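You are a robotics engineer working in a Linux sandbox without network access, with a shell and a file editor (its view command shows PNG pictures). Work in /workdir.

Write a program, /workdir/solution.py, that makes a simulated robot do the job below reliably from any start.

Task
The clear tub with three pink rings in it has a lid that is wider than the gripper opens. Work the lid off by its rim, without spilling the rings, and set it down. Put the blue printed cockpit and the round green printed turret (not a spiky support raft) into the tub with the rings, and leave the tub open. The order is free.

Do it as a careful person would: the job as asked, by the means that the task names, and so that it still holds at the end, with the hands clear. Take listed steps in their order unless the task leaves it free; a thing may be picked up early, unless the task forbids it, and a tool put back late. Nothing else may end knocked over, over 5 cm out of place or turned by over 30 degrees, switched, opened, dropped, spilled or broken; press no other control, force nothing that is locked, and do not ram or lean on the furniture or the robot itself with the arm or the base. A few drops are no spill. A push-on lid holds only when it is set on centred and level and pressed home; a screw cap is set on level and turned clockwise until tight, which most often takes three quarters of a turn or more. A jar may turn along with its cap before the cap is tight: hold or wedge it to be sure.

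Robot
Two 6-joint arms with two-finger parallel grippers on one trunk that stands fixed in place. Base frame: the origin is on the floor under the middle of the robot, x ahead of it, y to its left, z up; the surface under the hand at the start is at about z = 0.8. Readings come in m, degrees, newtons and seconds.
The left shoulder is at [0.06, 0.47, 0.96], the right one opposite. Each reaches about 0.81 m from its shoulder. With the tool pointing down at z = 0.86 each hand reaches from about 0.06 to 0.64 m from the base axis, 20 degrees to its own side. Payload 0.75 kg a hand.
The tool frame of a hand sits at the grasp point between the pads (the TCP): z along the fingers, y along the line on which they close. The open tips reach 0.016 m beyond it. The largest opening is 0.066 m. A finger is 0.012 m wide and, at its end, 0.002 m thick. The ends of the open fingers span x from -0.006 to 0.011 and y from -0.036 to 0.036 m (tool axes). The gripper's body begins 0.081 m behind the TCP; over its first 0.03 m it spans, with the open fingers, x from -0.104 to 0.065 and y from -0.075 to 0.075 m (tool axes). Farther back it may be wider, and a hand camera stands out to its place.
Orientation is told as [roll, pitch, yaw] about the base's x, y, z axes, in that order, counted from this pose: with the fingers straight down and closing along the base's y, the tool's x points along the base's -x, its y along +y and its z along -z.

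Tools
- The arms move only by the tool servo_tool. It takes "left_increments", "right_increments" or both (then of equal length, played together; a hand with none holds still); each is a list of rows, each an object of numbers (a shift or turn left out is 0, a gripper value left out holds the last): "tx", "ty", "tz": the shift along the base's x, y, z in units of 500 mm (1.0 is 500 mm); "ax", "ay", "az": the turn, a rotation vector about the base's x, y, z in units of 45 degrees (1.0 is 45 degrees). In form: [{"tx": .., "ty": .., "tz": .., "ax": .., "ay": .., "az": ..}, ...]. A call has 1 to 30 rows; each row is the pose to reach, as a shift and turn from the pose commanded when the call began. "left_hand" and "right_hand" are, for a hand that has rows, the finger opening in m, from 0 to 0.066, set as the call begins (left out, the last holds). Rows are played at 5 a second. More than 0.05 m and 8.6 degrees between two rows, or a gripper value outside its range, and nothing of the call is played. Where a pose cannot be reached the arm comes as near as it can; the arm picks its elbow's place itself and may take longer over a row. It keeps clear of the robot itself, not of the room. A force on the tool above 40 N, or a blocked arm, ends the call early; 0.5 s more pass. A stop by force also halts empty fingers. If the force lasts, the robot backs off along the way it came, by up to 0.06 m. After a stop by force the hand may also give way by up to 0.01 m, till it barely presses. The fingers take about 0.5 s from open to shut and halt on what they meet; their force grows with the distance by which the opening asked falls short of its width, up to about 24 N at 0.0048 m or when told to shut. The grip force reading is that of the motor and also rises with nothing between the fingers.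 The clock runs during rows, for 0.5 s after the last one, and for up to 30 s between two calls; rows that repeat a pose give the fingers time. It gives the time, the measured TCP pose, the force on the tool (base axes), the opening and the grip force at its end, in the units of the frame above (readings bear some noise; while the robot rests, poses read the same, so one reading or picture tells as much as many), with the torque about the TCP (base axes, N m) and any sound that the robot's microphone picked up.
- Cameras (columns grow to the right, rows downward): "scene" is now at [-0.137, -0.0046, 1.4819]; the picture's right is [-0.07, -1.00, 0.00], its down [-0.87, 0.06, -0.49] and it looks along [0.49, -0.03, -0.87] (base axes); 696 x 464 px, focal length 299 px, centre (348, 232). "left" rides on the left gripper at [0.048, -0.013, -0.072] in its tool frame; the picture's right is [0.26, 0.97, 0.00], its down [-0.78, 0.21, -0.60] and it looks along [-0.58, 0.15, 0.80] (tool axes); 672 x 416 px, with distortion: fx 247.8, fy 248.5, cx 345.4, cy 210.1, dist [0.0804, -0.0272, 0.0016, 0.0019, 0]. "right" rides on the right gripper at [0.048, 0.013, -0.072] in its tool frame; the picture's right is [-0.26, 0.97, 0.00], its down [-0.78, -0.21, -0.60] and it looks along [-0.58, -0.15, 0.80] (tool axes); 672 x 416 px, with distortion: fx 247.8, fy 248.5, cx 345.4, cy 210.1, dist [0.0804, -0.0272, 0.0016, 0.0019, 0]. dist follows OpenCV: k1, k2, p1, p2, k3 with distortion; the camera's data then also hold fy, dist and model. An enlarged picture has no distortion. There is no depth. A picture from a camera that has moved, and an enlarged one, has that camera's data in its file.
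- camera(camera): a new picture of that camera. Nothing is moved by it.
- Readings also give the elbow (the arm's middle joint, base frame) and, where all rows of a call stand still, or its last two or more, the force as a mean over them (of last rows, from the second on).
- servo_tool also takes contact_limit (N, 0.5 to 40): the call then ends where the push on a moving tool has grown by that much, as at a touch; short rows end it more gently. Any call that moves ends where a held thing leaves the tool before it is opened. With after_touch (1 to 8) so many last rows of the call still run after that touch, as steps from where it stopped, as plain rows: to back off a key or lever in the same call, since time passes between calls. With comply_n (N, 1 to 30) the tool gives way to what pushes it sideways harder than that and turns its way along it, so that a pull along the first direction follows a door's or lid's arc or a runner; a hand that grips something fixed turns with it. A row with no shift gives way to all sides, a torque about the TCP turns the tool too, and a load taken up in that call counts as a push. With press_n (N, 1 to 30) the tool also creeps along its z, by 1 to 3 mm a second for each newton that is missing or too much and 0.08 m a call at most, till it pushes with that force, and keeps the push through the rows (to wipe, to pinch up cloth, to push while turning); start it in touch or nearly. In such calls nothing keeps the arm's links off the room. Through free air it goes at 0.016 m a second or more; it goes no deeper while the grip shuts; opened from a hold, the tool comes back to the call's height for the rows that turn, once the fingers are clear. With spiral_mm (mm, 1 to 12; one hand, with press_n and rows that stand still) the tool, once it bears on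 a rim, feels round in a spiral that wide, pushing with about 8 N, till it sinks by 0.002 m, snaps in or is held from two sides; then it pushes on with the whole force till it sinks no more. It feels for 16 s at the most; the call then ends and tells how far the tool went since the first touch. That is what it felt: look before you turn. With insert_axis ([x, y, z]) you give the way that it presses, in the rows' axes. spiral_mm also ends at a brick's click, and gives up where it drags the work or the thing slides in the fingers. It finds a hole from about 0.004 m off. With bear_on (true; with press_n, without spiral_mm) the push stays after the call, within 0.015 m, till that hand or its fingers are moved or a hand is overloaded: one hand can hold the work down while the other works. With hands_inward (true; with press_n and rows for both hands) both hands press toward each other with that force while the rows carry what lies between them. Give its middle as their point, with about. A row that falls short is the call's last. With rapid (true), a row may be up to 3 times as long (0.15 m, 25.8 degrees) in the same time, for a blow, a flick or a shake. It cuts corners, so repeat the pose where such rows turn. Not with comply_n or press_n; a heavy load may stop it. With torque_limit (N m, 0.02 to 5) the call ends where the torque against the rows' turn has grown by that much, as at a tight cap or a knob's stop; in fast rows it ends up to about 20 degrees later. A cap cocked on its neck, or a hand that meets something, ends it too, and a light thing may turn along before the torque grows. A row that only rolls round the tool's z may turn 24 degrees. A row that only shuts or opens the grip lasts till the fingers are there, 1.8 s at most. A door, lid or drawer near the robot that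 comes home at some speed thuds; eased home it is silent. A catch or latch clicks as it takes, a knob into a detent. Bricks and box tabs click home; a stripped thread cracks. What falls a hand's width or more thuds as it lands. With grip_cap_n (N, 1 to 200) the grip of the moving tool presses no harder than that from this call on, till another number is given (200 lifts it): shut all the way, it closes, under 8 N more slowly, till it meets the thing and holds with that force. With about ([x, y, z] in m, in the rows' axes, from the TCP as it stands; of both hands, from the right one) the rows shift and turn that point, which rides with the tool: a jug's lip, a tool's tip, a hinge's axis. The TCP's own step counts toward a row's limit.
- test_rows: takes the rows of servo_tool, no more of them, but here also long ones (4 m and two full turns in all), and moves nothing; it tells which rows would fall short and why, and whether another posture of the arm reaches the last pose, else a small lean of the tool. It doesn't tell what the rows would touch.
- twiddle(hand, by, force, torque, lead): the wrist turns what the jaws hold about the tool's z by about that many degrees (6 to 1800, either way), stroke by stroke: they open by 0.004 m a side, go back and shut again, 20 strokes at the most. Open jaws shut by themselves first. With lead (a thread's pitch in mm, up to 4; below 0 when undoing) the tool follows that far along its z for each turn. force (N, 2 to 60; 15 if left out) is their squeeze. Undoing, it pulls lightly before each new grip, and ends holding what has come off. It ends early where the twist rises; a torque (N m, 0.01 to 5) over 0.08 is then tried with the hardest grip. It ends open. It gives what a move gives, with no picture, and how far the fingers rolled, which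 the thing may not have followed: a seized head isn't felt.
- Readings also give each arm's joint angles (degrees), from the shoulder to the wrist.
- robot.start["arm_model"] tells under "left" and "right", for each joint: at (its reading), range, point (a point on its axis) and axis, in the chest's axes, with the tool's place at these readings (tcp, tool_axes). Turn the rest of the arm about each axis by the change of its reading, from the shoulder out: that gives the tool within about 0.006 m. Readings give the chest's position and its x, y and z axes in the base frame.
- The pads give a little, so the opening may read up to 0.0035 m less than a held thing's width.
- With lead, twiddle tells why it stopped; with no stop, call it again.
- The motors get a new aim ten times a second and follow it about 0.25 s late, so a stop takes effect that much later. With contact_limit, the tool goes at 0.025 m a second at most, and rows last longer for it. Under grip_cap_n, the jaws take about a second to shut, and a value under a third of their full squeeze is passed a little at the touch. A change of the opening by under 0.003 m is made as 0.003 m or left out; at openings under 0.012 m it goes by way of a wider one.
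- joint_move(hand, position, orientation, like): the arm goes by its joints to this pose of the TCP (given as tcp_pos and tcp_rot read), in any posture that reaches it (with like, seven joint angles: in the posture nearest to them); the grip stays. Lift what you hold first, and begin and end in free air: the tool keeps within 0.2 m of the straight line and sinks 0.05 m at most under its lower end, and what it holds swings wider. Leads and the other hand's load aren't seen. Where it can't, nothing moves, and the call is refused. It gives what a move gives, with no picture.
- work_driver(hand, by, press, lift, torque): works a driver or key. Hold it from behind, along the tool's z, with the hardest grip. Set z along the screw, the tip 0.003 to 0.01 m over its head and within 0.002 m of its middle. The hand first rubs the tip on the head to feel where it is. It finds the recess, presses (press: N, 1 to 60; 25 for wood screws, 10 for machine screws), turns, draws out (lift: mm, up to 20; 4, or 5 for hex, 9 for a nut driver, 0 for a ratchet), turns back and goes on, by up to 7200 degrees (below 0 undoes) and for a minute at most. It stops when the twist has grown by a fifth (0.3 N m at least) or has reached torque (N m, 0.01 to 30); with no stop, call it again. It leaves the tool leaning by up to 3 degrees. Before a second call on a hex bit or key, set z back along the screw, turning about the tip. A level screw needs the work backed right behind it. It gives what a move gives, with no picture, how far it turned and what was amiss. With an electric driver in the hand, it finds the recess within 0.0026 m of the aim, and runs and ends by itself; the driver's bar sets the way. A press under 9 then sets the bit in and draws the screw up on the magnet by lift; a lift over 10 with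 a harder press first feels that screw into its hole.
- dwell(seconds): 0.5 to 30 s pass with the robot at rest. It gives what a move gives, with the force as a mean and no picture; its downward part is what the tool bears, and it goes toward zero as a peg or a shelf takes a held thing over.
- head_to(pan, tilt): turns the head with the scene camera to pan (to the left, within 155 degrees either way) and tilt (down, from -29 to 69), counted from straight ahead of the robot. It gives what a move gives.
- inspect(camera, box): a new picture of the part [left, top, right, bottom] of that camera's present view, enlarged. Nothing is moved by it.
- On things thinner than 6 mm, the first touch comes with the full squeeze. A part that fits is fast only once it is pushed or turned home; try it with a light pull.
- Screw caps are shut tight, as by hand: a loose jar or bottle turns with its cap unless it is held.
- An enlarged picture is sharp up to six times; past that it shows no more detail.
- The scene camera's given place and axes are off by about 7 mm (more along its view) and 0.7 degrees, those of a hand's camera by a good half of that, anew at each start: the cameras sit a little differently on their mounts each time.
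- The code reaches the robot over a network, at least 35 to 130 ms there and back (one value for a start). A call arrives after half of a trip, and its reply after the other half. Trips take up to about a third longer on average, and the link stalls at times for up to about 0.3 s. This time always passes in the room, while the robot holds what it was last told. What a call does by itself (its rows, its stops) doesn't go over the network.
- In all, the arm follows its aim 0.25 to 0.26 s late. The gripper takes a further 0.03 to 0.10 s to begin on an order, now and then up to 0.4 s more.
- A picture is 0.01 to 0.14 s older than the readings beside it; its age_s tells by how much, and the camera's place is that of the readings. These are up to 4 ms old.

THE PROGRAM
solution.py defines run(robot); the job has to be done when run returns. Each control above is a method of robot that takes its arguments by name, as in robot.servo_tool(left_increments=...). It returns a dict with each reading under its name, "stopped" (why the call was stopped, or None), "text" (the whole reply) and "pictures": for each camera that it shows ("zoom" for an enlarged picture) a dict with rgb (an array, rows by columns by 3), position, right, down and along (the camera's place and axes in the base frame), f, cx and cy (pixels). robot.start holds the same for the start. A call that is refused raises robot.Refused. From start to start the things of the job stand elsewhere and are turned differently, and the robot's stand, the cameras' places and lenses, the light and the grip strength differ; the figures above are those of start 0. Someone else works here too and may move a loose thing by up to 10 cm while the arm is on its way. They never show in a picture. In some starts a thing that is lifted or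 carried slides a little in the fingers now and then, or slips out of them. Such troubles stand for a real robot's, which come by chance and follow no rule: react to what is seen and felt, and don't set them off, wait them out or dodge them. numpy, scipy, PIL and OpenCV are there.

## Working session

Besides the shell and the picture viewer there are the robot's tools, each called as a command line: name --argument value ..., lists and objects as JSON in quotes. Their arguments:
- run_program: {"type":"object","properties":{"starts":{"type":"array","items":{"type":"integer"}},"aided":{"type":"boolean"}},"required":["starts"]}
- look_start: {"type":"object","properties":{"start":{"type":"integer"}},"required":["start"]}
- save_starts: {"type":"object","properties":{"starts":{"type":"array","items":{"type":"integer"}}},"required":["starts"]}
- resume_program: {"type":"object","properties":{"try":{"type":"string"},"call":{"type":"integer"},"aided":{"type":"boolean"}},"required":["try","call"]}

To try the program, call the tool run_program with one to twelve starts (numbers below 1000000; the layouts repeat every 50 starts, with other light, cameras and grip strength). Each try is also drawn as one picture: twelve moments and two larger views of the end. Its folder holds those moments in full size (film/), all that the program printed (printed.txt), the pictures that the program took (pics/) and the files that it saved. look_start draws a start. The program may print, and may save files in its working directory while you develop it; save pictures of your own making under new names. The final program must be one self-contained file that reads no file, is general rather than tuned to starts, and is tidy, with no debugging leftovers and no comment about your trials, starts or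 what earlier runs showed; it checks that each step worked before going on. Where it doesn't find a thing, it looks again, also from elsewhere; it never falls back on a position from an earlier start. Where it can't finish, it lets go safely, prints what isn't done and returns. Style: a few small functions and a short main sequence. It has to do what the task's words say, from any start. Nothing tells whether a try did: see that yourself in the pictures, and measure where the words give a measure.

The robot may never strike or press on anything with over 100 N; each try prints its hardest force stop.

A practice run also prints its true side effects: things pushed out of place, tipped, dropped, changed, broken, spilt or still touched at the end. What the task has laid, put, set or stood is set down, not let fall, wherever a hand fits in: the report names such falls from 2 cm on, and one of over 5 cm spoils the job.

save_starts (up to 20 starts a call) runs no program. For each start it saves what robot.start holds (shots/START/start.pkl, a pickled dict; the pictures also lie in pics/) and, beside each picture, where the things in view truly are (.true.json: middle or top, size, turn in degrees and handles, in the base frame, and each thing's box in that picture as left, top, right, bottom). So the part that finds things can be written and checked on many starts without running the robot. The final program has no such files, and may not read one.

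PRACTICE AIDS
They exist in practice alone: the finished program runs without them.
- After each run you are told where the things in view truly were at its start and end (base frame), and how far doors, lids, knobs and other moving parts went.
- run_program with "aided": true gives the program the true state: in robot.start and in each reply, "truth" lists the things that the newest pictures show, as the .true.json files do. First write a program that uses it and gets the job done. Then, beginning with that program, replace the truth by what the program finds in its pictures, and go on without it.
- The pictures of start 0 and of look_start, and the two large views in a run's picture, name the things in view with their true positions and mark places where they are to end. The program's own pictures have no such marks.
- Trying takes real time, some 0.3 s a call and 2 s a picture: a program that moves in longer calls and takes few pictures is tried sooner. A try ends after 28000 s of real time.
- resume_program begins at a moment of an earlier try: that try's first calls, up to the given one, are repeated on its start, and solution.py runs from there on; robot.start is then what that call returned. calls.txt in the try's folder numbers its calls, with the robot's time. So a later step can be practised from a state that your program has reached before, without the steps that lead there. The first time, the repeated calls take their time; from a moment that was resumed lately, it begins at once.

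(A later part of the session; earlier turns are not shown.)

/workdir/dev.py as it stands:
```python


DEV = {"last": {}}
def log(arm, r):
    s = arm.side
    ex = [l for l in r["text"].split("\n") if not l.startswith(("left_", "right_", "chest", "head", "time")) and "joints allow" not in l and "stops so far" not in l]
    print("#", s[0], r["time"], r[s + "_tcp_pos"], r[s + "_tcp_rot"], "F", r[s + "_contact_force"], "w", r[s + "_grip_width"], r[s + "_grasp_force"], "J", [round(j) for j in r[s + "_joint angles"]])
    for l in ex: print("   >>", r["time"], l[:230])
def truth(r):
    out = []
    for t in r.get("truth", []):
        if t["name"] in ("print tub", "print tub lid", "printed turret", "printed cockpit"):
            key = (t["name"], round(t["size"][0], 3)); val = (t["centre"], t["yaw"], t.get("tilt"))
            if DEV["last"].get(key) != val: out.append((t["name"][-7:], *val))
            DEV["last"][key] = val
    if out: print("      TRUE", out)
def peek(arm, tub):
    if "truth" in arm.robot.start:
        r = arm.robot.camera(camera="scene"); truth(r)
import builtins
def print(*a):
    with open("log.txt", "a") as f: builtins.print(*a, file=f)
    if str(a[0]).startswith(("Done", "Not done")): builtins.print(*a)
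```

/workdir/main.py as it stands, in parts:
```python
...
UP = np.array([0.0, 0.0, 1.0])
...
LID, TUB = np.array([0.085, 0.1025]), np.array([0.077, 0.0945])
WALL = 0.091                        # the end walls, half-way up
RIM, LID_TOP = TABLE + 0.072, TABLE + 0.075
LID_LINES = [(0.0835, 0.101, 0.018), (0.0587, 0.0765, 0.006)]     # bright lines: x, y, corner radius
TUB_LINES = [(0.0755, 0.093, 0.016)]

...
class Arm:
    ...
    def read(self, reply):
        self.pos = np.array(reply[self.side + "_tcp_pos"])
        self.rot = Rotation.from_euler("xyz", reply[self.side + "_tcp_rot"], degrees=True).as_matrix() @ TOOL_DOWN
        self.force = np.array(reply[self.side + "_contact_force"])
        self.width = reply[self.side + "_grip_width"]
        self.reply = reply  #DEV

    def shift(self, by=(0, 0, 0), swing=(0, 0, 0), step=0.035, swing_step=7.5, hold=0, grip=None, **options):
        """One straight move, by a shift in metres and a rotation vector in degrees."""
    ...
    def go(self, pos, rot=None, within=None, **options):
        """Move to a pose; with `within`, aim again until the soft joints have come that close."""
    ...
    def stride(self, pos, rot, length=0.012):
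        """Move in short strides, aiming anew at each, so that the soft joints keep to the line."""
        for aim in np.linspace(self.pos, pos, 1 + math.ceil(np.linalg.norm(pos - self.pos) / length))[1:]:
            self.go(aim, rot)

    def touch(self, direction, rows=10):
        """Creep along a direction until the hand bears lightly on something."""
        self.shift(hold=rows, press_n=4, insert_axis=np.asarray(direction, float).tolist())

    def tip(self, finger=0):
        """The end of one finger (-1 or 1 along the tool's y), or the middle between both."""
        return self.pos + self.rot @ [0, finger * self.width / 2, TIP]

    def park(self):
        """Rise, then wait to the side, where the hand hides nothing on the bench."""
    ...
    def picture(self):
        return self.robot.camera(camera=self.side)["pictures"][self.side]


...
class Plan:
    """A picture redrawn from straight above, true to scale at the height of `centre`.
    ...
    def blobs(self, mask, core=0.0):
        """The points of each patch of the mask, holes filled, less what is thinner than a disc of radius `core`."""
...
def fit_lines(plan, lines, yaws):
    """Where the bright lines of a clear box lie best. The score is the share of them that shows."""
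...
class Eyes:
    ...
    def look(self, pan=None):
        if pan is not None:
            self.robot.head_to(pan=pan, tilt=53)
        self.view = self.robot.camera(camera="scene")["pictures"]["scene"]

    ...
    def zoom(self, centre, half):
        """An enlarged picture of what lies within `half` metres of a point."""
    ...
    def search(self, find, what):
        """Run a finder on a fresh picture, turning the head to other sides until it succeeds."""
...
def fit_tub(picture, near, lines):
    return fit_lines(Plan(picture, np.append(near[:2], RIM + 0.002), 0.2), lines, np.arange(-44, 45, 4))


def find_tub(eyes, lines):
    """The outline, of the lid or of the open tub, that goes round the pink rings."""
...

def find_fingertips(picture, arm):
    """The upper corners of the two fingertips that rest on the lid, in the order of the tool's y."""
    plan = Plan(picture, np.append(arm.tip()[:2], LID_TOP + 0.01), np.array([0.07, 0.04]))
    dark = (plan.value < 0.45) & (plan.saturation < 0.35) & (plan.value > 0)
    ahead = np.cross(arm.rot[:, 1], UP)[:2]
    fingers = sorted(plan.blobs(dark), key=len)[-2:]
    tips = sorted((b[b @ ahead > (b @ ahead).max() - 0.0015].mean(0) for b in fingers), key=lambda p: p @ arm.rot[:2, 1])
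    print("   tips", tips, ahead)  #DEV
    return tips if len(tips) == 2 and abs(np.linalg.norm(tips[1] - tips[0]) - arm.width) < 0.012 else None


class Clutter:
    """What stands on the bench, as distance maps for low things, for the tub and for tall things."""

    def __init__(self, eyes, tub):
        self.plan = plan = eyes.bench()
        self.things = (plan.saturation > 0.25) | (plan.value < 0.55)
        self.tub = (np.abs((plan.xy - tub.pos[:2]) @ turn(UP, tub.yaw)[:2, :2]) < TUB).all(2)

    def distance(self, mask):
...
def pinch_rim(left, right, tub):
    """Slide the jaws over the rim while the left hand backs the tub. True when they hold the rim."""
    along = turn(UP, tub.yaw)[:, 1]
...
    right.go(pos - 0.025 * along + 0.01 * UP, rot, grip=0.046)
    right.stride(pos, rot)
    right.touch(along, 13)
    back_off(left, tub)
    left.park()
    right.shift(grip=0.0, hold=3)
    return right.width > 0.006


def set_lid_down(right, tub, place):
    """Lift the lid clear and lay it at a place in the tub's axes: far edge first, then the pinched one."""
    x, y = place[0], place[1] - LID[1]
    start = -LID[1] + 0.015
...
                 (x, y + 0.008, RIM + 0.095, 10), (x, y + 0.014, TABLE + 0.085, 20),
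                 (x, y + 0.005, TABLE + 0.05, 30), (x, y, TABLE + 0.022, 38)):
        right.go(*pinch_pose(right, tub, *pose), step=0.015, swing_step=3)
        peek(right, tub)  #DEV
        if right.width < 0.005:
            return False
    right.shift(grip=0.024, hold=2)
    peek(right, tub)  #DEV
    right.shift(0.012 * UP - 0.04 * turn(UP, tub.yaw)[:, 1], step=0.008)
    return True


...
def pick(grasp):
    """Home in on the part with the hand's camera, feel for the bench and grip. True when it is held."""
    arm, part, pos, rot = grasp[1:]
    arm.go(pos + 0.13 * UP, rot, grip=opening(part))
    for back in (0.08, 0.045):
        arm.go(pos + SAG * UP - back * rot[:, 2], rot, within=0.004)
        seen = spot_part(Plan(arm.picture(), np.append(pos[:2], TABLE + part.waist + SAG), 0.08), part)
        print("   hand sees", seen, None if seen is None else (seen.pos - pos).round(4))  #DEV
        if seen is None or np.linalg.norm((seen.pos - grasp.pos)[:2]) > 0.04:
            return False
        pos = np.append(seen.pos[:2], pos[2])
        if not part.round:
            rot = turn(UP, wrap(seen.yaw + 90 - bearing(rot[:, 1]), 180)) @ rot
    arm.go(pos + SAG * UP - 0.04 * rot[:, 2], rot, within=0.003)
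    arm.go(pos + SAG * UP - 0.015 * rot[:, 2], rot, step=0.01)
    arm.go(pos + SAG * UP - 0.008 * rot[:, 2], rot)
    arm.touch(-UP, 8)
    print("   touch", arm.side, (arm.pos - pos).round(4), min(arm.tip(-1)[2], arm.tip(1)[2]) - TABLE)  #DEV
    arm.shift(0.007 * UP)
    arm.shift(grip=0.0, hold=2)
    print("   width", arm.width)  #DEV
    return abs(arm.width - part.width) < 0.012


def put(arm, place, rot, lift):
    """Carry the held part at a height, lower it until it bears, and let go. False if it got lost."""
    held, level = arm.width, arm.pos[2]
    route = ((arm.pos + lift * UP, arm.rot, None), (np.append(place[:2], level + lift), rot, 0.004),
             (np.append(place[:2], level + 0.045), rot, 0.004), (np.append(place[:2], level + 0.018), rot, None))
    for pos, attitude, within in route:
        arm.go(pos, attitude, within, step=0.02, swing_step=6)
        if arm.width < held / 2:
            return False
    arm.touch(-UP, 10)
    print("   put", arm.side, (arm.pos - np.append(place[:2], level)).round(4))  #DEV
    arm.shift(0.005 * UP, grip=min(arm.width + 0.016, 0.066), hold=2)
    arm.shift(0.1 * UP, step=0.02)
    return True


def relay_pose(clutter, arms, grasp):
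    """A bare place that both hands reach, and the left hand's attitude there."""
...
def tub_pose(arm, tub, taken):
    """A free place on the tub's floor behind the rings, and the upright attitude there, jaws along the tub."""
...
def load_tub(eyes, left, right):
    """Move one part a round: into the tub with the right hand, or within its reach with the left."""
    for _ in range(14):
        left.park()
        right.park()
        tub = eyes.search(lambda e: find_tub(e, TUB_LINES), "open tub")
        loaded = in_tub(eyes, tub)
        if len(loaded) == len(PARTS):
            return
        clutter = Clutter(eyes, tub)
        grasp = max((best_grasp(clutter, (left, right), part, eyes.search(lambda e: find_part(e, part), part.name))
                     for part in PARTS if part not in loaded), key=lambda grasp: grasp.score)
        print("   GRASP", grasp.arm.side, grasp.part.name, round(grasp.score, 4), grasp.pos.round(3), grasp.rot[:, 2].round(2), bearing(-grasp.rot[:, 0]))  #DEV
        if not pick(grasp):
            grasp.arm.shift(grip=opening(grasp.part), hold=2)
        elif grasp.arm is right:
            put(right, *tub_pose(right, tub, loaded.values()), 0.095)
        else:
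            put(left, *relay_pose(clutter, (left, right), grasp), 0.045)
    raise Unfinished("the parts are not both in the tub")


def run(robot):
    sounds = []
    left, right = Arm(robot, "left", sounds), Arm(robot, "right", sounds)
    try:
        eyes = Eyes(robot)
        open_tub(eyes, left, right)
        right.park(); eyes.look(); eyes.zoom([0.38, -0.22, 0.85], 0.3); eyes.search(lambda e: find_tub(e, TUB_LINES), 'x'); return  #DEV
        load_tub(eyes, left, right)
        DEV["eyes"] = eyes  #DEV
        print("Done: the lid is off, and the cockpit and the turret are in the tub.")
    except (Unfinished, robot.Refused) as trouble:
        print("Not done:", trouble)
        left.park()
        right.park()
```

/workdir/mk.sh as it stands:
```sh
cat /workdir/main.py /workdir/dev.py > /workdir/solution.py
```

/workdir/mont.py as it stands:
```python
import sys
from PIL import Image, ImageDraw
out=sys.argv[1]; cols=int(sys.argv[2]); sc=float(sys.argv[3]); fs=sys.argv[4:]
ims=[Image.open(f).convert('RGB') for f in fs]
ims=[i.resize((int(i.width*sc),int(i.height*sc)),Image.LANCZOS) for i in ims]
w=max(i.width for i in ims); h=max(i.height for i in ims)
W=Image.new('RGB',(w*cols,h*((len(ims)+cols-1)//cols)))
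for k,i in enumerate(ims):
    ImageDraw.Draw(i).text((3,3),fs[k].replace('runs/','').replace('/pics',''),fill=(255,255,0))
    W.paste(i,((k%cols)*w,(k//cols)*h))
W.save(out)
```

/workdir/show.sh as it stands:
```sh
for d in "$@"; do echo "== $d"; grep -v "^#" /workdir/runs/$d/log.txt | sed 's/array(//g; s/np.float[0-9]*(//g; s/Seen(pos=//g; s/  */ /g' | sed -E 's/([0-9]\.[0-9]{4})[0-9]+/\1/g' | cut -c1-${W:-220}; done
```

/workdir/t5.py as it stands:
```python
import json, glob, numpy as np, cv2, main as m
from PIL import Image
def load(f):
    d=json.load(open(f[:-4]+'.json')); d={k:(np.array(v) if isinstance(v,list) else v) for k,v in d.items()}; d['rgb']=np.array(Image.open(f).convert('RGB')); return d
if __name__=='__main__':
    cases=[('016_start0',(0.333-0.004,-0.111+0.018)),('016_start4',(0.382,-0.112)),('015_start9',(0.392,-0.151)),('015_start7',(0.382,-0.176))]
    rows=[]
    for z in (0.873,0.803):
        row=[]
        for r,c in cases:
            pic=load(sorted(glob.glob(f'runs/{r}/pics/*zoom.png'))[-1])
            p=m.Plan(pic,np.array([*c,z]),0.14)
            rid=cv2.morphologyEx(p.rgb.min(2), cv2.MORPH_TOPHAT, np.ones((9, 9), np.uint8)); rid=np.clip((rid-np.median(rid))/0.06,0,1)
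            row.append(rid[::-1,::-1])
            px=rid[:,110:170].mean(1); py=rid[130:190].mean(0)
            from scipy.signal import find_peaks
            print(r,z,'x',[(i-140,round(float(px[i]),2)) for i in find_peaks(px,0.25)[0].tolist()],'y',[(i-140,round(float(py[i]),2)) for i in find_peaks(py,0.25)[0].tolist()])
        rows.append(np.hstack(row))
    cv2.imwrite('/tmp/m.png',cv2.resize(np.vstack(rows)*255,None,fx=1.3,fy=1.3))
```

View /tmp/m.png

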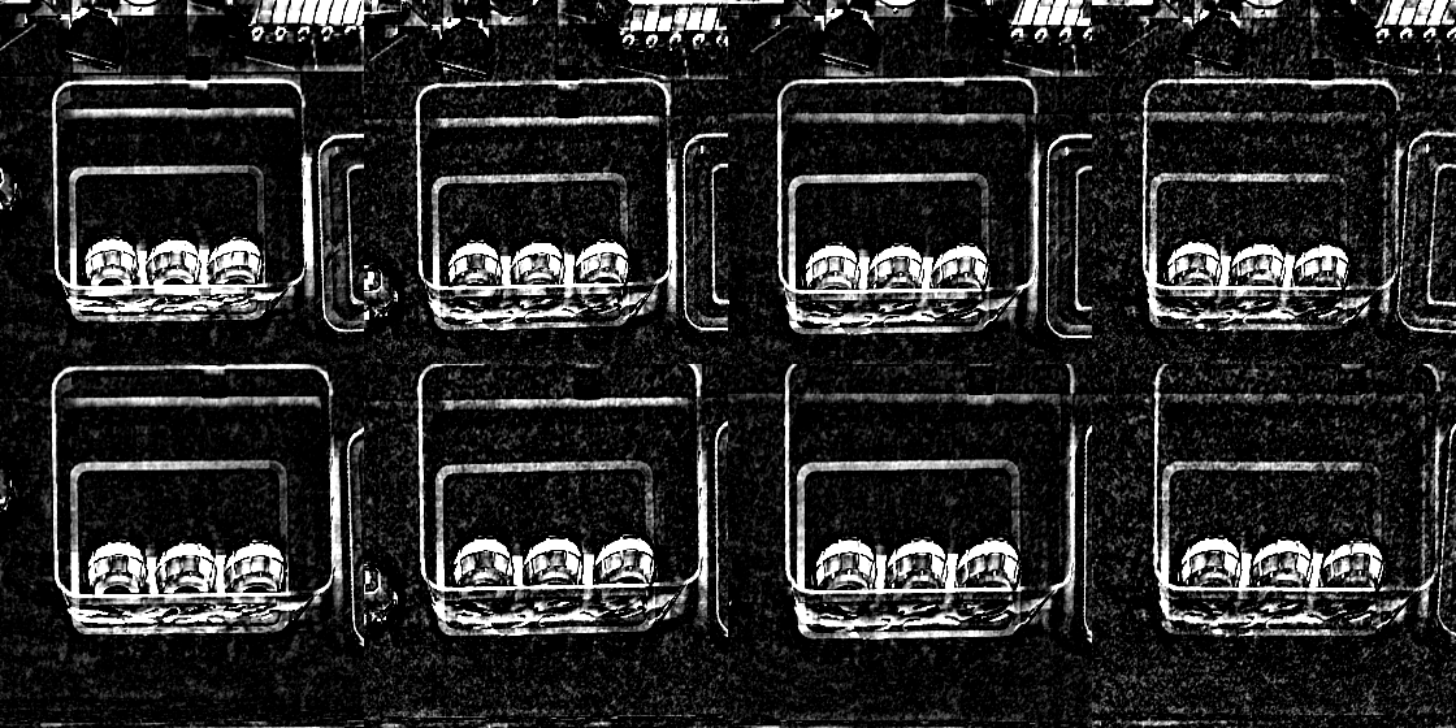

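```bash
cd /workdir && python - <<'EOF'
s=open('main.py').read()
s=s.replace("TUB_LINES = [(0.0755, 0.093, 0.016)]","TUB_LINES = [(0.0795, 0.097, 0.016)]")
a=s.index('def find_fingertips'); b=s.index('class Clutter:')
s=s[:a]+'''def find_fingertips(picture, arm):
    """The upper corners of the two fingertips that rest on the lid, in the order of the tool's y."""
    plan = Plan(picture, np.append(arm.tip()[:2], LID_TOP + 0.01), np.array([0.07, 0.05]))
    dark = (plan.value < 0.45) & (plan.saturation < 0.35) & (plan.value > 0)
    across, ahead = arm.rot[:2, 1], np.cross(arm.rot[:, 1], UP)[:2]
    points, tips = np.vstack([np.empty((0, 2))] + [b for b in plan.blobs(dark) if len(b) > 80]), []
    while len(points) and len(tips) < 2:
        foremost = points[(points @ ahead).argmax()]
        near = np.abs((points - foremost) @ across) < 0.6 * arm.width
        tips.append(points[near & ((foremost - points) @ ahead < 0.0015)].mean(0))
        points = points[~near]
    print("   tips", tips)  #DEV
    if len(tips) == 2 and abs(np.linalg.norm(tips[1] - tips[0]) - arm.width) < 0.014:
        return sorted(tips, key=lambda tip: tip @ across)
    return None


'''+s[b:]
s=s.replace('''    def touch(self, direction, rows=10):''','''    def touch(self, direction, rows=10, force=4):''').replace("press_n=4,","press_n=force,")
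s=s.replace('''    right.stride(pos, rot)
    right.touch(along, 13)''','''    right.stride(pos, rot)
    right.stride(pos + 0.028 * along, rot, 0.01)
    right.touch(along, 8, 6)''')
s=s.replace('''    start = -LID[1] + 0.015
    for pose in ((0, start, RIM + 0.05, 16), (0, start, RIM + 0.095, 10),
                 (x, y + 0.008, RIM + 0.095, 10),''','''    for pose in ((0, -WALL, RIM + 0.04, 14), (0, -WALL, RIM + 0.07, 8),
                 (x, y + 0.008, RIM + 0.065, 8),''')
s=s.replace("        right.park(); eyes.look(); eyes.zoom([0.38, -0.22, 0.85], 0.3); eyes.search(lambda e: find_tub(e, TUB_LINES), 'x'); return  #DEV\n","")
s=s.replace('''        peek(right, tub)  #DEV
        if right.width < 0.005:''','''        if right.width < 0.005:''')
s=s.replace('''            put(right, *tub_pose(right, tub, loaded.values()), 0.095)
        else:
            put(left, *relay_pose(clutter, (left, right), grasp), 0.045)''','''            put(grasp, *tub_pose(right, tub, loaded.values()), 0.095)
        else:
            put(grasp, *relay_pose(clutter, (left, right), grasp), 0.045)''')
s=s.replace('''def put(arm, place, rot, lift):
    """Carry the held part at a height, lower it until it bears, and let go. False if it got lost."""
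    held, level = arm.width, arm.pos[2]
''','''def put(grasp, place, rot, lift):
    """Carry the held part at a height, lower it until it bears, and let go. False if it got lost."""
    arm = grasp.arm
    held, level, place = arm.width, arm.pos[2], place + arm.pos - grasp.pos
''')
s=s.replace('''    print("   width", arm.width)  #DEV''','''    print("   width", arm.width); peek(arm, 0); arm.picture()  #DEV''')
s=s.replace('''    arm.shift(0.005 * UP, grip=min''','''    peek(arm, 0)  #DEV
    arm.shift(0.005 * UP, grip=min''')
open('main.py','w').write(s)
EOF
grep -n "0.095\|RIM + 0.0" main.py; ./mk.sh; cat > t6.py <<'EOF'
import glob, numpy as np, main as m
from t5 import load
m.print=lambda *a:None
for r,c in [('016_start0',(0.329,-0.093)),('016_start4',(0.382,-0.112)),('015_start9',(0.392,-0.151)),('015_start7',(0.382,-0.176))]:
    fs=sorted(glob.glob(f'runs/{r}/pics/*zoom.png'))
    for f in (fs[0],fs[-1]):
        pic=load(f); print(r,c,[(s.pos.round(3)[:2],s.yaw,round(float(s.score),2)) for s in (m.fit_tub(pic,np.array(c),L) for L in (m.TUB_LINES,m.LID_LINES,m.LID_LINES[1:]))])
    pic=load(fs[-2]); s=m.fit_lines(m.Plan(pic,np.array([c[0],c[1]-0.23,0.81]),0.2),m.LID_LINES,np.arange(-90,90,4)); print('    lid on bench',s)
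pic=load('runs/016_start9/pics/024_zoom.png')
EOF
python t6.py
```

```text
275:    return fit_lines(Plan(picture, np.append(near[:2], RIM + 0.002), 0.2), lines, np.arange(-44, 45, 4))
462:    pos, rot = pinch_pose(right, tub, 0, -LID[1] - 0.022, RIM + 0.002, 20)
476:    for pose in ((0, -WALL, RIM + 0.04, 14), (0, -WALL, RIM + 0.07, 8),
477:                 (x, y + 0.008, RIM + 0.065, 8), (x, y + 0.014, TABLE + 0.085, 20),
639:            put(grasp, *tub_pose(right, tub, loaded.values()), 0.095)
016_start0 (0.329, -0.093) [(array([ 0.301, -0.083]), np.float64(0.0), 0.37), (array([ 0.326, -0.082]), np.float64(0.0), 0.39), (array([ 0.325, -0.082]), np.float64(0.0), 0.46)]
016_start0 (0.329, -0.093) [(array([ 0.326, -0.093]), np.float64(1.0), 0.37), (array([ 0.324, -0.094]), np.float64(0.5), 0.23), (array([ 0.28 , -0.084]), np.float64(0.5), 0.26)]
    lid on bench Seen(pos=array([ 0.333, -0.32 ,  0.81 ]), yaw=np.float64(1.5), score=np.float32(0.4026797))
016_start4 (0.382, -0.112) [(array([ 0.38 , -0.107]), np.float64(1.0), 0.38), (array([ 0.379, -0.106]), np.float64(1.5), 0.4), (array([ 0.378, -0.106]), np.float64(0.0), 0.42)]
016_start4 (0.382, -0.112) [(array([ 0.349, -0.112]), np.float64(0.5), 0.34), (array([ 0.341, -0.106]), np.float64(1.0), 0.15), (array([ 0.368, -0.093]), np.float64(0.5), 0.26)]
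    lid on bench Seen(pos=array([ 0.392, -0.342,  0.81 ]), yaw=np.float64(0.0), score=np.float32(0.39763674))
015_start9 (0.392, -0.151) [(array([ 0.386, -0.164]), np.float64(0.0), 0.36), (array([ 0.39 , -0.165]), np.float64(0.0), 0.41), (array([ 0.389, -0.165]), np.float64(0.0), 0.45)]
015_start9 (0.392, -0.151) [(array([ 0.388, -0.15 ]), np.float64(0.5), 0.4), (array([ 0.388, -0.15 ]), np.float64(0.5), 0.2), (array([ 0.335, -0.135]), np.float64(0.0), 0.33)]
    lid on bench Seen(pos=array([ 0.398, -0.386,  0.81 ]), yaw=np.float64(0.0), score=np.float32(0.4164754))
015_start7 (0.382, -0.176) [(array([ 0.379, -0.197]), np.float64(0.0), 0.31), (array([ 0.382, -0.199]), np.float64(0.0), 0.38), (array([ 0.381, -0.199]), np.float64(0.0), 0.42)]
015_start7 (0.382, -0.176) [(array([ 0.378, -0.174]), np.float64(-0.5), 0.35), (array([ 0.376, -0.176]), np.float64(0.0), 0.16), (array([ 0.327, -0.157]), np.float64(-0.5), 0.24)]
    lid on bench Seen(pos=array([ 0.385, -0.405,  0.81 ]), yaw=np.float64(-4.0), score=np.float32(0.39569294))
```

run_program --starts '[0,4,7,9]' --aided true

```text
start 0: the program ran to its end; ended at 484 s after 479 calls; force stops 0; side effects: none; picture: runs/017_start0/film.png
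truly, at the start (base frame, m): print tub middle [0.33, -0.1, 0.836], turned -90.0 degrees; printed cockpit middle [0.375, 0.044, 0.812], turned -170.0 degrees; printed turret middle [0.401, 0.211, 0.814], turned -140.0 degrees; print tub lid middle [0.33, -0.1, 0.87], turned -90.0 degrees; printed collar middle [0.293, -0.101, 0.825], turned -91.0 degrees; printed collar middle [0.293, -0.153, 0.825], turned -91.0 degrees; printed collar middle [0.294, -0.049, 0.825], turned -91.0 degrees; cockpit print middle [0.59, 0.07, 0.918], turned -90.0 degrees; turret print middle [0.59, 0.132, 0.921], turned -90.0 degrees; support raft middle [0.485, 0.205, 0.81], turned -110.0 degrees; loaded build plate middle [0.59, 0.1, 0.856], turned -90.0 degrees; support raft middle [0.485, -0.325, 0.812], turned -50.0 degrees; plastic scraper middle [0.548, -0.06, 0.803], turned -15.0 degrees; printed hull middle [0.55, -0.23, 0.815], turned -90.0 degrees; printed cockpit middle [0.57, 0.31, 0.814], turned -70.0 degrees
truly, at the end (base frame, m): print tub middle [0.335, -0.101, 0.836], turned -93.0 degrees; printed cockpit middle [0.209, -0.013, 0.812], turned 169.0 degrees; printed turret middle [0.353, -0.134, 0.817], turned -171.0 degrees; print tub lid middle [0.332, -0.341, 0.805], turned -90.0 degrees; masking tape middle [0.49, -0.475, 0.809], turned -90.0 degrees; support raft middle [0.485, -0.325, 0.812], turned -50.0 degrees; sponge middle [0.51, -0.56, 0.816]; printed collar middle [0.294, -0.154, 0.825], turned -93.0 degrees; beaker middle [0.59, -0.4, 0.845], turned -90.0 degrees; printed collar middle [0.52, 0.66, 0.813], turned -50.0 degrees; steel parts tray middle [0.57, 0.35, 0.81], turned -88.0 degrees; printed cockpit middle [0.57, 0.31, 0.814], turned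 -70.0 degrees; support raft middle [0.485, 0.205, 0.81], turned -110.0 degrees; support raft middle [0.61, 0.5, 0.808], turned -25.0 degrees; printed collar middle [0.296, -0.102, 0.825], turned -92.0 degrees; stirring bar middle [0.61, -0.53, 0.805], turned -70.0 degrees
truly, parts that move: kitchen scale tare button slides from 0 (shut) to 2 (open) mm: -0 at the start, -0 to -0 on the way, -0 at the end; stirrer knob turns from 0 (shut) to 180 (open) degrees: 0 at the start, 0 to 0 on the way, 0 at the end
Not done: the parts are not both in the tub

start 4: the program ran to its end; ended at 337 s after 350 calls; force stops 0; side effects: none; picture: runs/017_start4/film.png
truly, at the start (base frame, m): print tub middle [0.38, -0.1, 0.836], turned -90.0 degrees; printed cockpit middle [0.345, 0.037, 0.812], turned -180.0 degrees; printed turret middle [0.491, 0.271, 0.814], turned 19.0 degrees; print tub lid middle [0.38, -0.1, 0.87], turned -90.0 degrees; printed collar middle [0.343, -0.101, 0.825], turned -91.0 degrees; printed collar middle [0.344, -0.049, 0.825], turned -91.0 degrees; printed collar middle [0.343, -0.153, 0.825], turned -91.0 degrees; support raft middle [0.535, 0.205, 0.81], turned -110.0 degrees; turret print middle [0.64, 0.132, 0.921], turned -90.0 degrees; cockpit print middle [0.64, 0.07, 0.918], turned -90.0 degrees; loaded build plate middle [0.64, 0.1, 0.856], turned -90.0 degrees; plastic scraper middle [0.598, -0.059, 0.803], turned -15.0 degrees; printed cockpit middle [0.62, 0.31, 0.814], turned -70.0 degrees; support raft middle [0.535, -0.325, 0.812], turned -50.0 degrees; printed hull middle [0.6, -0.23, 0.815], turned -90.0 degrees; steel parts tray middle [0.62, 0.35, 0.81], turned -88.0 degrees
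truly, at the end (base frame, m): print tub middle [0.383, -0.099, 0.836], turned -89.0 degrees; printed cockpit middle [0.344, 0.039, 0.812], turned -180.0 degrees; printed turret middle [0.286, 0.056, 0.814], turned -17.0 degrees; print tub lid middle [0.387, -0.336, 0.805], turned -89.0 degrees; masking tape middle [0.54, -0.475, 0.809], turned -90.0 degrees; support raft middle [0.535, -0.325, 0.812], turned -50.0 degrees; printed collar middle [0.347, -0.152, 0.825], turned -90.0 degrees; sponge middle [0.56, -0.56, 0.816]; printed collar middle [0.347, -0.101, 0.825], turned -90.0 degrees; beaker middle [0.64, -0.4, 0.845], turned -90.0 degrees; support raft middle [0.535, 0.205, 0.81], turned -110.0 degrees; printed collar middle [0.57, 0.66, 0.813], turned -50.0 degrees
truly, parts that move: kitchen scale tare button slides from 0 (shut) to 2 (open) mm: -0 at the start, -0 to -0 on the way, -0 at the end; stirrer knob turns from 0 (shut) to 180 (open) degrees: 0 at the start, 0 to 0 on the way, 0 at the end
Not done: the parts are not both in the tub

start 7: the program ran to its end; ended at 306 s after 299 calls; force stops 0; side effects: none; picture: runs/017_start7/film.png
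truly, at the start (base frame, m): print tub middle [0.38, -0.2, 0.836], turned -90.0 degrees; printed cockpit middle [0.274, 0.133, 0.812], turned 63.0 degrees; printed turret middle [0.471, 0.124, 0.814], turned 72.0 degrees; print tub lid middle [0.38, -0.2, 0.87], turned -90.0 degrees; printed collar middle [0.344, -0.149, 0.825], turned -91.0 degrees; printed collar middle [0.343, -0.201, 0.825], turned -91.0 degrees; printed collar middle [0.343, -0.253, 0.825], turned -91.0 degrees; support raft middle [0.535, 0.105, 0.81], turned -110.0 degrees; turret print middle [0.64, 0.032, 0.921], turned -90.0 degrees; cockpit print middle [0.64, -0.03, 0.918], turned -90.0 degrees; loaded build plate middle [0.64, 0.0, 0.856], turned -90.0 degrees
truly, at the end (base frame, m): print tub middle [0.381, -0.2, 0.836], turned -89.0 degrees; printed cockpit middle [0.274, 0.133, 0.812], turned 63.0 degrees; printed turret middle [0.471, 0.124, 0.814], turned 72.0 degrees; print tub lid middle [0.386, -0.433, 0.805], turned -91.0 degrees; printed collar middle [0.345, -0.255, 0.825], turned -90.0 degrees; printed collar middle [0.344, -0.202, 0.825], turned -90.0 degrees; support raft middle [0.535, -0.425, 0.812], turned -50.0 degrees; masking tape middle [0.54, -0.575, 0.809], turned -90.0 degrees; printed collar middle [0.344, -0.15, 0.825], turned -90.0 degrees; printed collar middle [0.57, 0.56, 0.813], turned -50.0 degrees; printed hull middle [0.6, -0.33, 0.815], turned -90.0 degrees; beaker middle [0.64, -0.5, 0.845], turned -90.0 degrees; sponge middle [0.56, -0.66, 0.816]
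truly, parts that move: kitchen scale tare button slides from 0 (shut) to 2 (open) mm: -0 at the start, -0 to -0 on the way, -0 at the end; stirrer knob turns from 0 (shut) to 180 (open) degrees: 0 at the start, 0 to 0 on the way, 0 at the end
Not done: the parts are not both in the tub

start 9: the program ran to its end; ended at 226 s after 192 calls; force stops 0; side effects: none; picture: runs/017_start9/film.png
truly, at the start (base frame, m): print tub middle [0.38, -0.15, 0.836], turned -90.0 degrees; printed cockpit middle [0.429, 0.038, 0.812], turned -86.0 degrees; printed turret middle [0.344, 0.021, 0.814], turned -38.0 degrees; print tub lid middle [0.38, -0.15, 0.87], turned -90.0 degrees; printed collar middle [0.343, -0.203, 0.825], turned -91.0 degrees; printed collar middle [0.343, -0.151, 0.825], turned -91.0 degrees; printed collar middle [0.344, -0.099, 0.825], turned -91.0 degrees; support raft middle [0.535, -0.375, 0.812], turned -50.0 degrees; printed hull middle [0.6, -0.28, 0.815], turned -90.0 degrees; support raft middle [0.535, 0.155, 0.81], turned -110.0 degrees; cockpit print middle [0.64, 0.02, 0.918], turned -90.0 degrees; turret print middle [0.64, 0.082, 0.921], turned -90.0 degrees; plastic scraper middle [0.598, -0.109, 0.803], turned -15.0 degrees; loaded build plate middle [0.64, 0.05, 0.856], turned -90.0 degrees; beaker middle [0.64, -0.45, 0.845], turned -90.0 degrees; masking tape middle [0.54, -0.525, 0.809], turned -90.0 degrees
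truly, at the end (base frame, m): print tub middle [0.378, -0.166, 0.836], turned -90.0 degrees; printed cockpit middle [0.403, -0.138, 0.815], turned -89.0 degrees; printed turret middle [0.403, -0.192, 0.817], turned -36.0 degrees; print tub lid middle [0.384, -0.384, 0.805], turned -90.0 degrees; printed collar middle [0.341, -0.217, 0.825], turned -91.0 degrees; support raft middle [0.535, -0.375, 0.812], turned -50.0 degrees; masking tape middle [0.54, -0.525, 0.809], turned -90.0 degrees; printed collar middle [0.342, -0.163, 0.825], turned -92.0 degrees; sponge middle [0.56, -0.61, 0.816]; printed collar middle [0.57, 0.61, 0.813], turned -50.0 degrees; beaker middle [0.64, -0.45, 0.845], turned -90.0 degrees; printed collar middle [0.343, -0.11, 0.825], turned -91.0 degrees; printed hull middle [0.6, -0.28, 0.815], turned -90.0 degrees
truly, parts that move: kitchen scale tare button slides from 0 (shut) to 2 (open) mm: -0 at the start, -0 to -0 on the way, -0 at the end; stirrer knob turns from 0 (shut) to 180 (open) degrees: 0 at the start, 0 to 0 on the way, 0 at the end
Done: the lid is off, and the cockpit and the turret are in the tub.
```

```bash
cd /workdir && for s in 0 4 7; do ./show.sh 017_start$s | grep -v "^ A \|lid place\|^ tips\|^ now" | awk '/popped/{print} /in tub/{f=1} f' | grep -v "^ part" | cut -c1-170 | head -36; echo; done
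```

```text
 popped True toe 4.5 A [ 0.3486 -0.1885 0.8354] B [ 0.2867 -0.1898 0.8581]
 in tub [0, 0]
 GRASP left green turret 0.0149 [0.394 0.23 0.816] [ 0. 0. -1.] -30.0000
 hand sees [0.3949, 0.1976, 0.812 ]), yaw=-168.6007, score=944) [ 0.0015 -0.0326 -0.004 ]
 hand sees [0.3904, 0.2010, 0.812 ]), yaw=138.8466, score=938) [-0.0045 0.0035 -0.004 ]
 touch left [ 0.0005 -0.0005 0.0021] 0.0019
 width 0.0357
 TRUE [(' turret', [0.397, 0.206, 0.815], -138.0, 2)]
 >> 129.7 left hand out of reach, approached as far as the arm can: row 2 (row 2: the arm would meet the robot's body; short by 0.0 m and 0.0 degrees)
 put left [ 0.0003 -0.0012 0.0199]
 TRUE [(' turret', [0.214, -0.009, 0.836], -174.0, 2)]
 TRUE [('int tub', [0.337, -0.101, 0.836], -93.0, 0), (' turret', [0.227, -0.014, 0.814], -169.0, 0)]
 tub [ 0.329, -0.082, 0.874]), yaw=-2.0), score=0.3464))
 in tub [0, 0]
 GRASP left blue cockpit 0.0101 [0.368 0.065 0.816] [ 0.08 -0.11 -0.99] -81.1264
 hand sees [0.3668, 0.0381 , 0.818 ]), yaw=103.7302, score=1696) [-0.0007 -0.0266 0.002 ]
 hand sees [0.3640, 0.0419, 0.818 ]), yaw=103.7604, score=1546) [-0.0028 0.0038 0.002 ]
 touch left [-0.0019 0.0015 0.0052] 0.0035
 width 0.0313
 TRUE [('cockpit', [0.367, 0.045, 0.812], -169.0, 1)]
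 put left [ 0.0028 -0.0044 -0.0001]
 TRUE [('cockpit', [0.243, 0.063, 0.812], 178.0, 0)]
 tub [ 0.329, -0.082, 0.874]), yaw=-2.0), score=0.3419))
 in tub [0, 0]
 GRASP right green turret 0.0043 [0.221 0.003 0.816] [ 0. 0. -1.] -0.0
 hand sees [ 0.2189, -0.0186, 0.812 ]), yaw=66.6211, score=964) [-0.0024 -0.022 -0.004 ]
 hand sees [ 0.2220, -0.0188, 0.812 ]), yaw=127.1737, score=988) [ 0.0031 -0.0002 -0.004 ]
 touch right [0.0006 0.001 0.003 ] 0.0028
 width 0.0357
 TRUE [(' turret', [0.227, -0.015, 0.815], -169.0, 0)]
 put right [-0.0004 -0. 0.0015]
 TRUE [('int tub', [0.337, -0.1, 0.836], -93.0, 0), (' turret', [0.356, -0.132, 0.818], -171.0, 0)]
 TRUE [('int tub', [0.333, -0.1, 0.836], -91.0, 0), (' turret', [0.352, -0.133, 0.817], -170.0, 0)]
 tub [ 0.325, -0.08 , 0.874]), yaw=-0.5), score=0.3126))
 in tub [0, 1384]
 GRASP left blue cockpit 0.0007 [0.236 0.079 0.816] [ 0. 0. -1.] -92.3291

 popped True toe 4.5 A [ 0.4107 -0.2064 0.8336] B [ 0.3503 -0.2196 0.8561]
 in tub [0, 0]
 GRASP left green turret 0.0125 [0.485 0.261 0.816] [ 0. 0. -1.] -75.0000
 hand sees [0.4888, 0.2695, 0.812 ]), yaw=67.8399, score=833) [ 0.004 0.009 -0.004]
 hand sees [0.4898, 0.2715, 0.812 ]), yaw=50.3710, score=833) [ 0.001 0.002 -0.004]
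 touch left [0.0002 0.0009 0.001 ] 0.0008
 width 0.0364
 TRUE [(' turret', [0.489, 0.271, 0.815], 19.0, 0)]
 put left [ 0.0016 -0.0035 0.0003]
 TRUE [(' turret', [0.286, 0.056, 0.814], -17.0, 0)]
 tub [ 0.379, -0.103, 0.874]), yaw=2.0), score=0.3107))
 in tub [0, 0]
 GRASP right green turret 0.0081 [0.284 0.049 0.816] [ 0. 0. -1.] 15.0000
 hand sees [0.2951, 0.0476 , 0.812 ]), yaw=89.6184, score=866) [ 0.0115 -0.001 -0.004 ]
 hand sees None None
 >> 148.0 right hand out of reach, approached as far as the arm can: row 4 (row 4: the arm is stretched; short by 0.034 m and 0.0 degrees)
 tub [ 0.379, -0.103, 0.874]), yaw=2.0), score=0.3168))
 in tub [0, 0]
 GRASP right green turret 0.0089 [0.283 0.048 0.816] [ 0. 0. -1.] 15.0000
 hand sees [0.2946, 0.0473, 0.812 ]), yaw=88.7795, score=866) [ 0.0115 -0.001 -0.004 ]
 hand sees None None
 >> 163.5 right hand out of reach, approached as far as the arm can: row 4 (row 4: the arm is stretched; short by 0.03 m and 0.0 degrees)
 tub [ 0.379, -0.103, 0.874]), yaw=2.0), score=0.3177))
 in tub [0, 0]
 GRASP right green turret 0.0089 [0.283 0.049 0.816] [ 0. 0. -1.] 15.0000
 hand sees [0.2948, 0.0465, 0.812 ]), yaw=88.1844, score=866) [ 0.0115 -0.002 -0.004 ]
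 hand sees None None
 >> 178.5 right hand out of reach, approached as far as the arm can: row 4 (row 4: the arm is stretched; short by 0.028 m and 0.0 degrees)
 tub [ 0.379, -0.103, 0.874]), yaw=2.0), score=0.3075))
 in tub [0, 0]
 GRASP right green turret 0.0075 [0.284 0.049 0.816] [ 0. 0. -1.] 15.0000
 hand sees [0.2958, 0.0473, 0.812 ]), yaw=88.6981, score=914) [ 0.012 -0.0013 -0.004 ]
 hand sees None None
 >> 193.9 right hand out of reach, approached as far as the arm can: row 4 (row 4: the arm is stretched; short by 0.032 m and 0.0 degrees)
 tub [ 0.379, -0.103, 0.874]), yaw=2.0), score=0.3172))
 in tub [0, 0]

 popped True toe 4.5 A [ 0.4035 -0.2998 0.8324] B [ 0.3389 -0.306 0.8441]
 in tub [0, 0]
 GRASP left green turret 0.0149 [0.469 0.126 0.816] [ 0. 0. -1.] -30.0000
 hand sees None None
 tub [ 0.379, -0.197, 0.874]), yaw=1.0), score=0.2960))
 in tub [0, 0]
 GRASP left green turret 0.0149 [0.469 0.126 0.816] [ 0. 0. -1.] -30.0000
 hand sees None None
 tub [ 0.379, -0.197, 0.874]), yaw=1.0), score=0.3017))
 in tub [0, 0]
 GRASP left green turret 0.0149 [0.469 0.126 0.816] [ 0. 0. -1.] -30.0000
 hand sees None None
 tub [ 0.379, -0.197, 0.874]), yaw=1.0), score=0.3060))
 in tub [0, 0]
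 GRASP left green turret 0.0149 [0.469 0.126 0.816] [ 0. 0. -1.] -30.0000
 hand sees None None
 tub [ 0.379, -0.197, 0.874]), yaw=1.0), score=0.2945))
 in tub [0, 0]
 GRASP left green turret 0.0149 [0.469 0.126 0.816] [ 0. 0. -1.] -30.0000
 hand sees None None
 tub [ 0.379, -0.197, 0.874]), yaw=1.0), score=0.2981))
 in tub [0, 0]
 GRASP left green turret 0.0149 [0.469 0.126 0.816] [ 0. 0. -1.] -30.0000
 hand sees None None
 tub [ 0.379, -0.197, 0.874]), yaw=1.0), score=0.3103))
 in tub [0, 0]
 GRASP left green turret 0.0149 [0.469 0.126 0.816] [ 0. 0. -1.] -30.0000
 hand sees None None
 tub [ 0.379, -0.197, 0.874]), yaw=1.0), score=0.3011))
 in tub [0, 0]
 GRASP left green turret 0.0149 [0.469 0.126 0.816] [ 0. 0. -1.] -30.0000
 hand sees None None
 tub [ 0.379, -0.197, 0.874]), yaw=1.0), score=0.2952))
 in tub [0, 0]
 GRASP left green turret 0.0149 [0.469 0.126 0.816] [ 0. 0. -1.] -30.0000
 hand sees None None
```

```bash
cd /workdir && ls runs/017_start7/pics/*left.png | head -3; ls runs/017_start4/pics/*right.png | head -4; ./show.sh 017_start0 | grep -v "^ A \|lid place\|^ tips\|^ now\|^ part\|^ tub\|in tub" | awk '/GRASP/{n++} n>3' | cut -c1-150 | head -40; python mont.py /tmp/m.png 2 1.0 $(ls runs/017_start7/pics/*left.png | sed -n 2p) $(ls runs/017_start4/pics/*right.png | sed -n 2,3p) $(ls runs/017_start0/pics/*left.png | sed -n 4p)
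```

```text
runs/017_start7/pics/000_left.png
runs/017_start7/pics/113_left.png
runs/017_start7/pics/129_left.png
runs/017_start4/pics/000_right.png
runs/017_start4/pics/153_right.png
runs/017_start4/pics/157_right.png
runs/017_start4/pics/173_right.png
 GRASP left blue cockpit 0.0007 [0.236 0.079 0.816] [ 0. 0. -1.] -92.3291
 hand sees [0.2299 , 0.0535, 0.818 ]), yaw=92.0800, score=1620) [-0.0061 -0.0257 0.002 ]
 hand sees [0.2281, 0.0569, 0.818 ]), yaw=92.1291, score=1530) [-0.0018 0.0034 0.002 ]
 touch left [0.0011 0.0002 0.0013] 0.0012
 width 0.0316
 TRUE [('cockpit', [0.236, 0.063, 0.812], 180.0, 1)]
 >> 242.5 left hand out of reach, approached as far as the arm can: row 5 (row 5: the arm would meet the robot's body; short by 0.0 m and 0.0 degrees)
 put left [ 0.0016 -0.0051 0.0198]
 TRUE [('cockpit', [0.209, -0.005, 0.832], 174.0, 2)]
 TRUE [('cockpit', [0.213, -0.013, 0.812], 166.0, 0)]
 GRASP right blue cockpit -0.012 [0.208 0.003 0.816] [ 0. 0. -1.] 77.5960
 hand sees [ 0.2085, -0.0226, 0.818 ]), yaw=73.6436, score=1501) [ 0.0005 -0.0256 0.002 ]
 hand sees [ 0.2115, -0.0238, 0.818 ]), yaw=75.7515, score=1504) [ 0.003 -0.0012 0.002 ]
 >> 262.0 right hand out of reach, approached as far as the arm can: row 1 (row 1: the arm would meet the robot's body; short by 0.009 m and 1.0 degre
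 >> 262.8 right hand out of reach, approached as far as the arm can: row 1 (row 1: the arm would meet the robot's body; short by 0.0 m and 0.0 degrees
 touch right [0.001 0.0019 0.0234] 0.0233
 width 0.0226
 TRUE [('int tub', [0.335, -0.101, 0.836], -93.0, 0), ('cockpit', [0.213, -0.013, 0.812], 169.0, 0), (' turret', [0.353, -0.134, 0.817], -171.0, 0)]
 >> 266.9 stopped in row 3 (right hand): the held thing left the tool; the commanded pose is now the measured one
 TRUE [('cockpit', [0.209, -0.013, 0.812], 169.0, 0)]
 GRASP right blue cockpit -0.0121 [0.203 0.003 0.816] [ 0. 0. -1.] 79.0376
 hand sees [ 0.2039, -0.0218, 0.818 ]), yaw=77.0189, score=1521) [ 0.0006 -0.025 0.002 ]
 hand sees [ 0.2068, -0.0236, 0.818 ]), yaw=77.6045, score=1496) [ 0.0029 -0.0018 0.002 ]
 >> 284.3 right hand out of reach, approached as far as the arm can: row 3 (row 3: the arm would meet the robot's body; short by 0.008 m and 0.0 degre
 >> 285.1 right hand out of reach, approached as far as the arm can: row 1 (row 1: the arm would meet the robot's body; short by 0.02 m and 1.0 degree
 >> 285.9 right hand out of reach, approached as far as the arm can: row 1 (row 1: the arm would meet the robot's body; short by 0.0 m and 0.0 degrees
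 touch right [0.0005 0.0021 0.0346] 0.0346
 width 0.0
 GRASP right blue cockpit -0.0121 [0.203 0.003 0.816] [ 0. 0. -1.] 79.6680
 hand sees [ 0.2040, -0.0221, 0.818 ]), yaw=75.8071, score=1502) [ 0.0006 -0.0253 0.002 ]
 hand sees [ 0.2070 , -0.0232, 0.818 ]), yaw=76.4129, score=1534) [ 0.003 -0.0012 0.002 ]
 >> 309.5 right hand out of reach, approached as far as the arm can: row 3 (row 3: the arm would meet the robot's body; short by 0.006 m and 0.0 degre
 >> 310.3 right hand out of reach, approached as far as the arm can: row 1 (row 1: the arm would meet the robot's body; short by 0.021 m and 1.0 degre
 >> 311.1 right hand out of reach, approached as far as the arm can: row 1 (row 1: the arm would meet the robot's body; short by 0.0 m and 0.0 degrees
 touch right [0.0006 0.0017 0.0347] 0.0346
 width 0.0
 GRASP right blue cockpit -0.0121 [0.203 0.003 0.816] [ 0. 0. -1.] 79.5218
 hand sees [ 0.2043, -0.0223 , 0.818 ]), yaw=76.2311, score=1494) [ 0.0009 -0.0256 0.002 ]
 hand sees [ 0.2069, -0.0230, 0.818 ]), yaw=76.6225, score=1500) [ 0.0025 -0.0008 0.002 ]
 >> 331.8 right hand out of reach, approached as far as the arm can: row 1 (row 1: the arm would meet the robot's body; short by 0.02 m and 2.0 degree
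```

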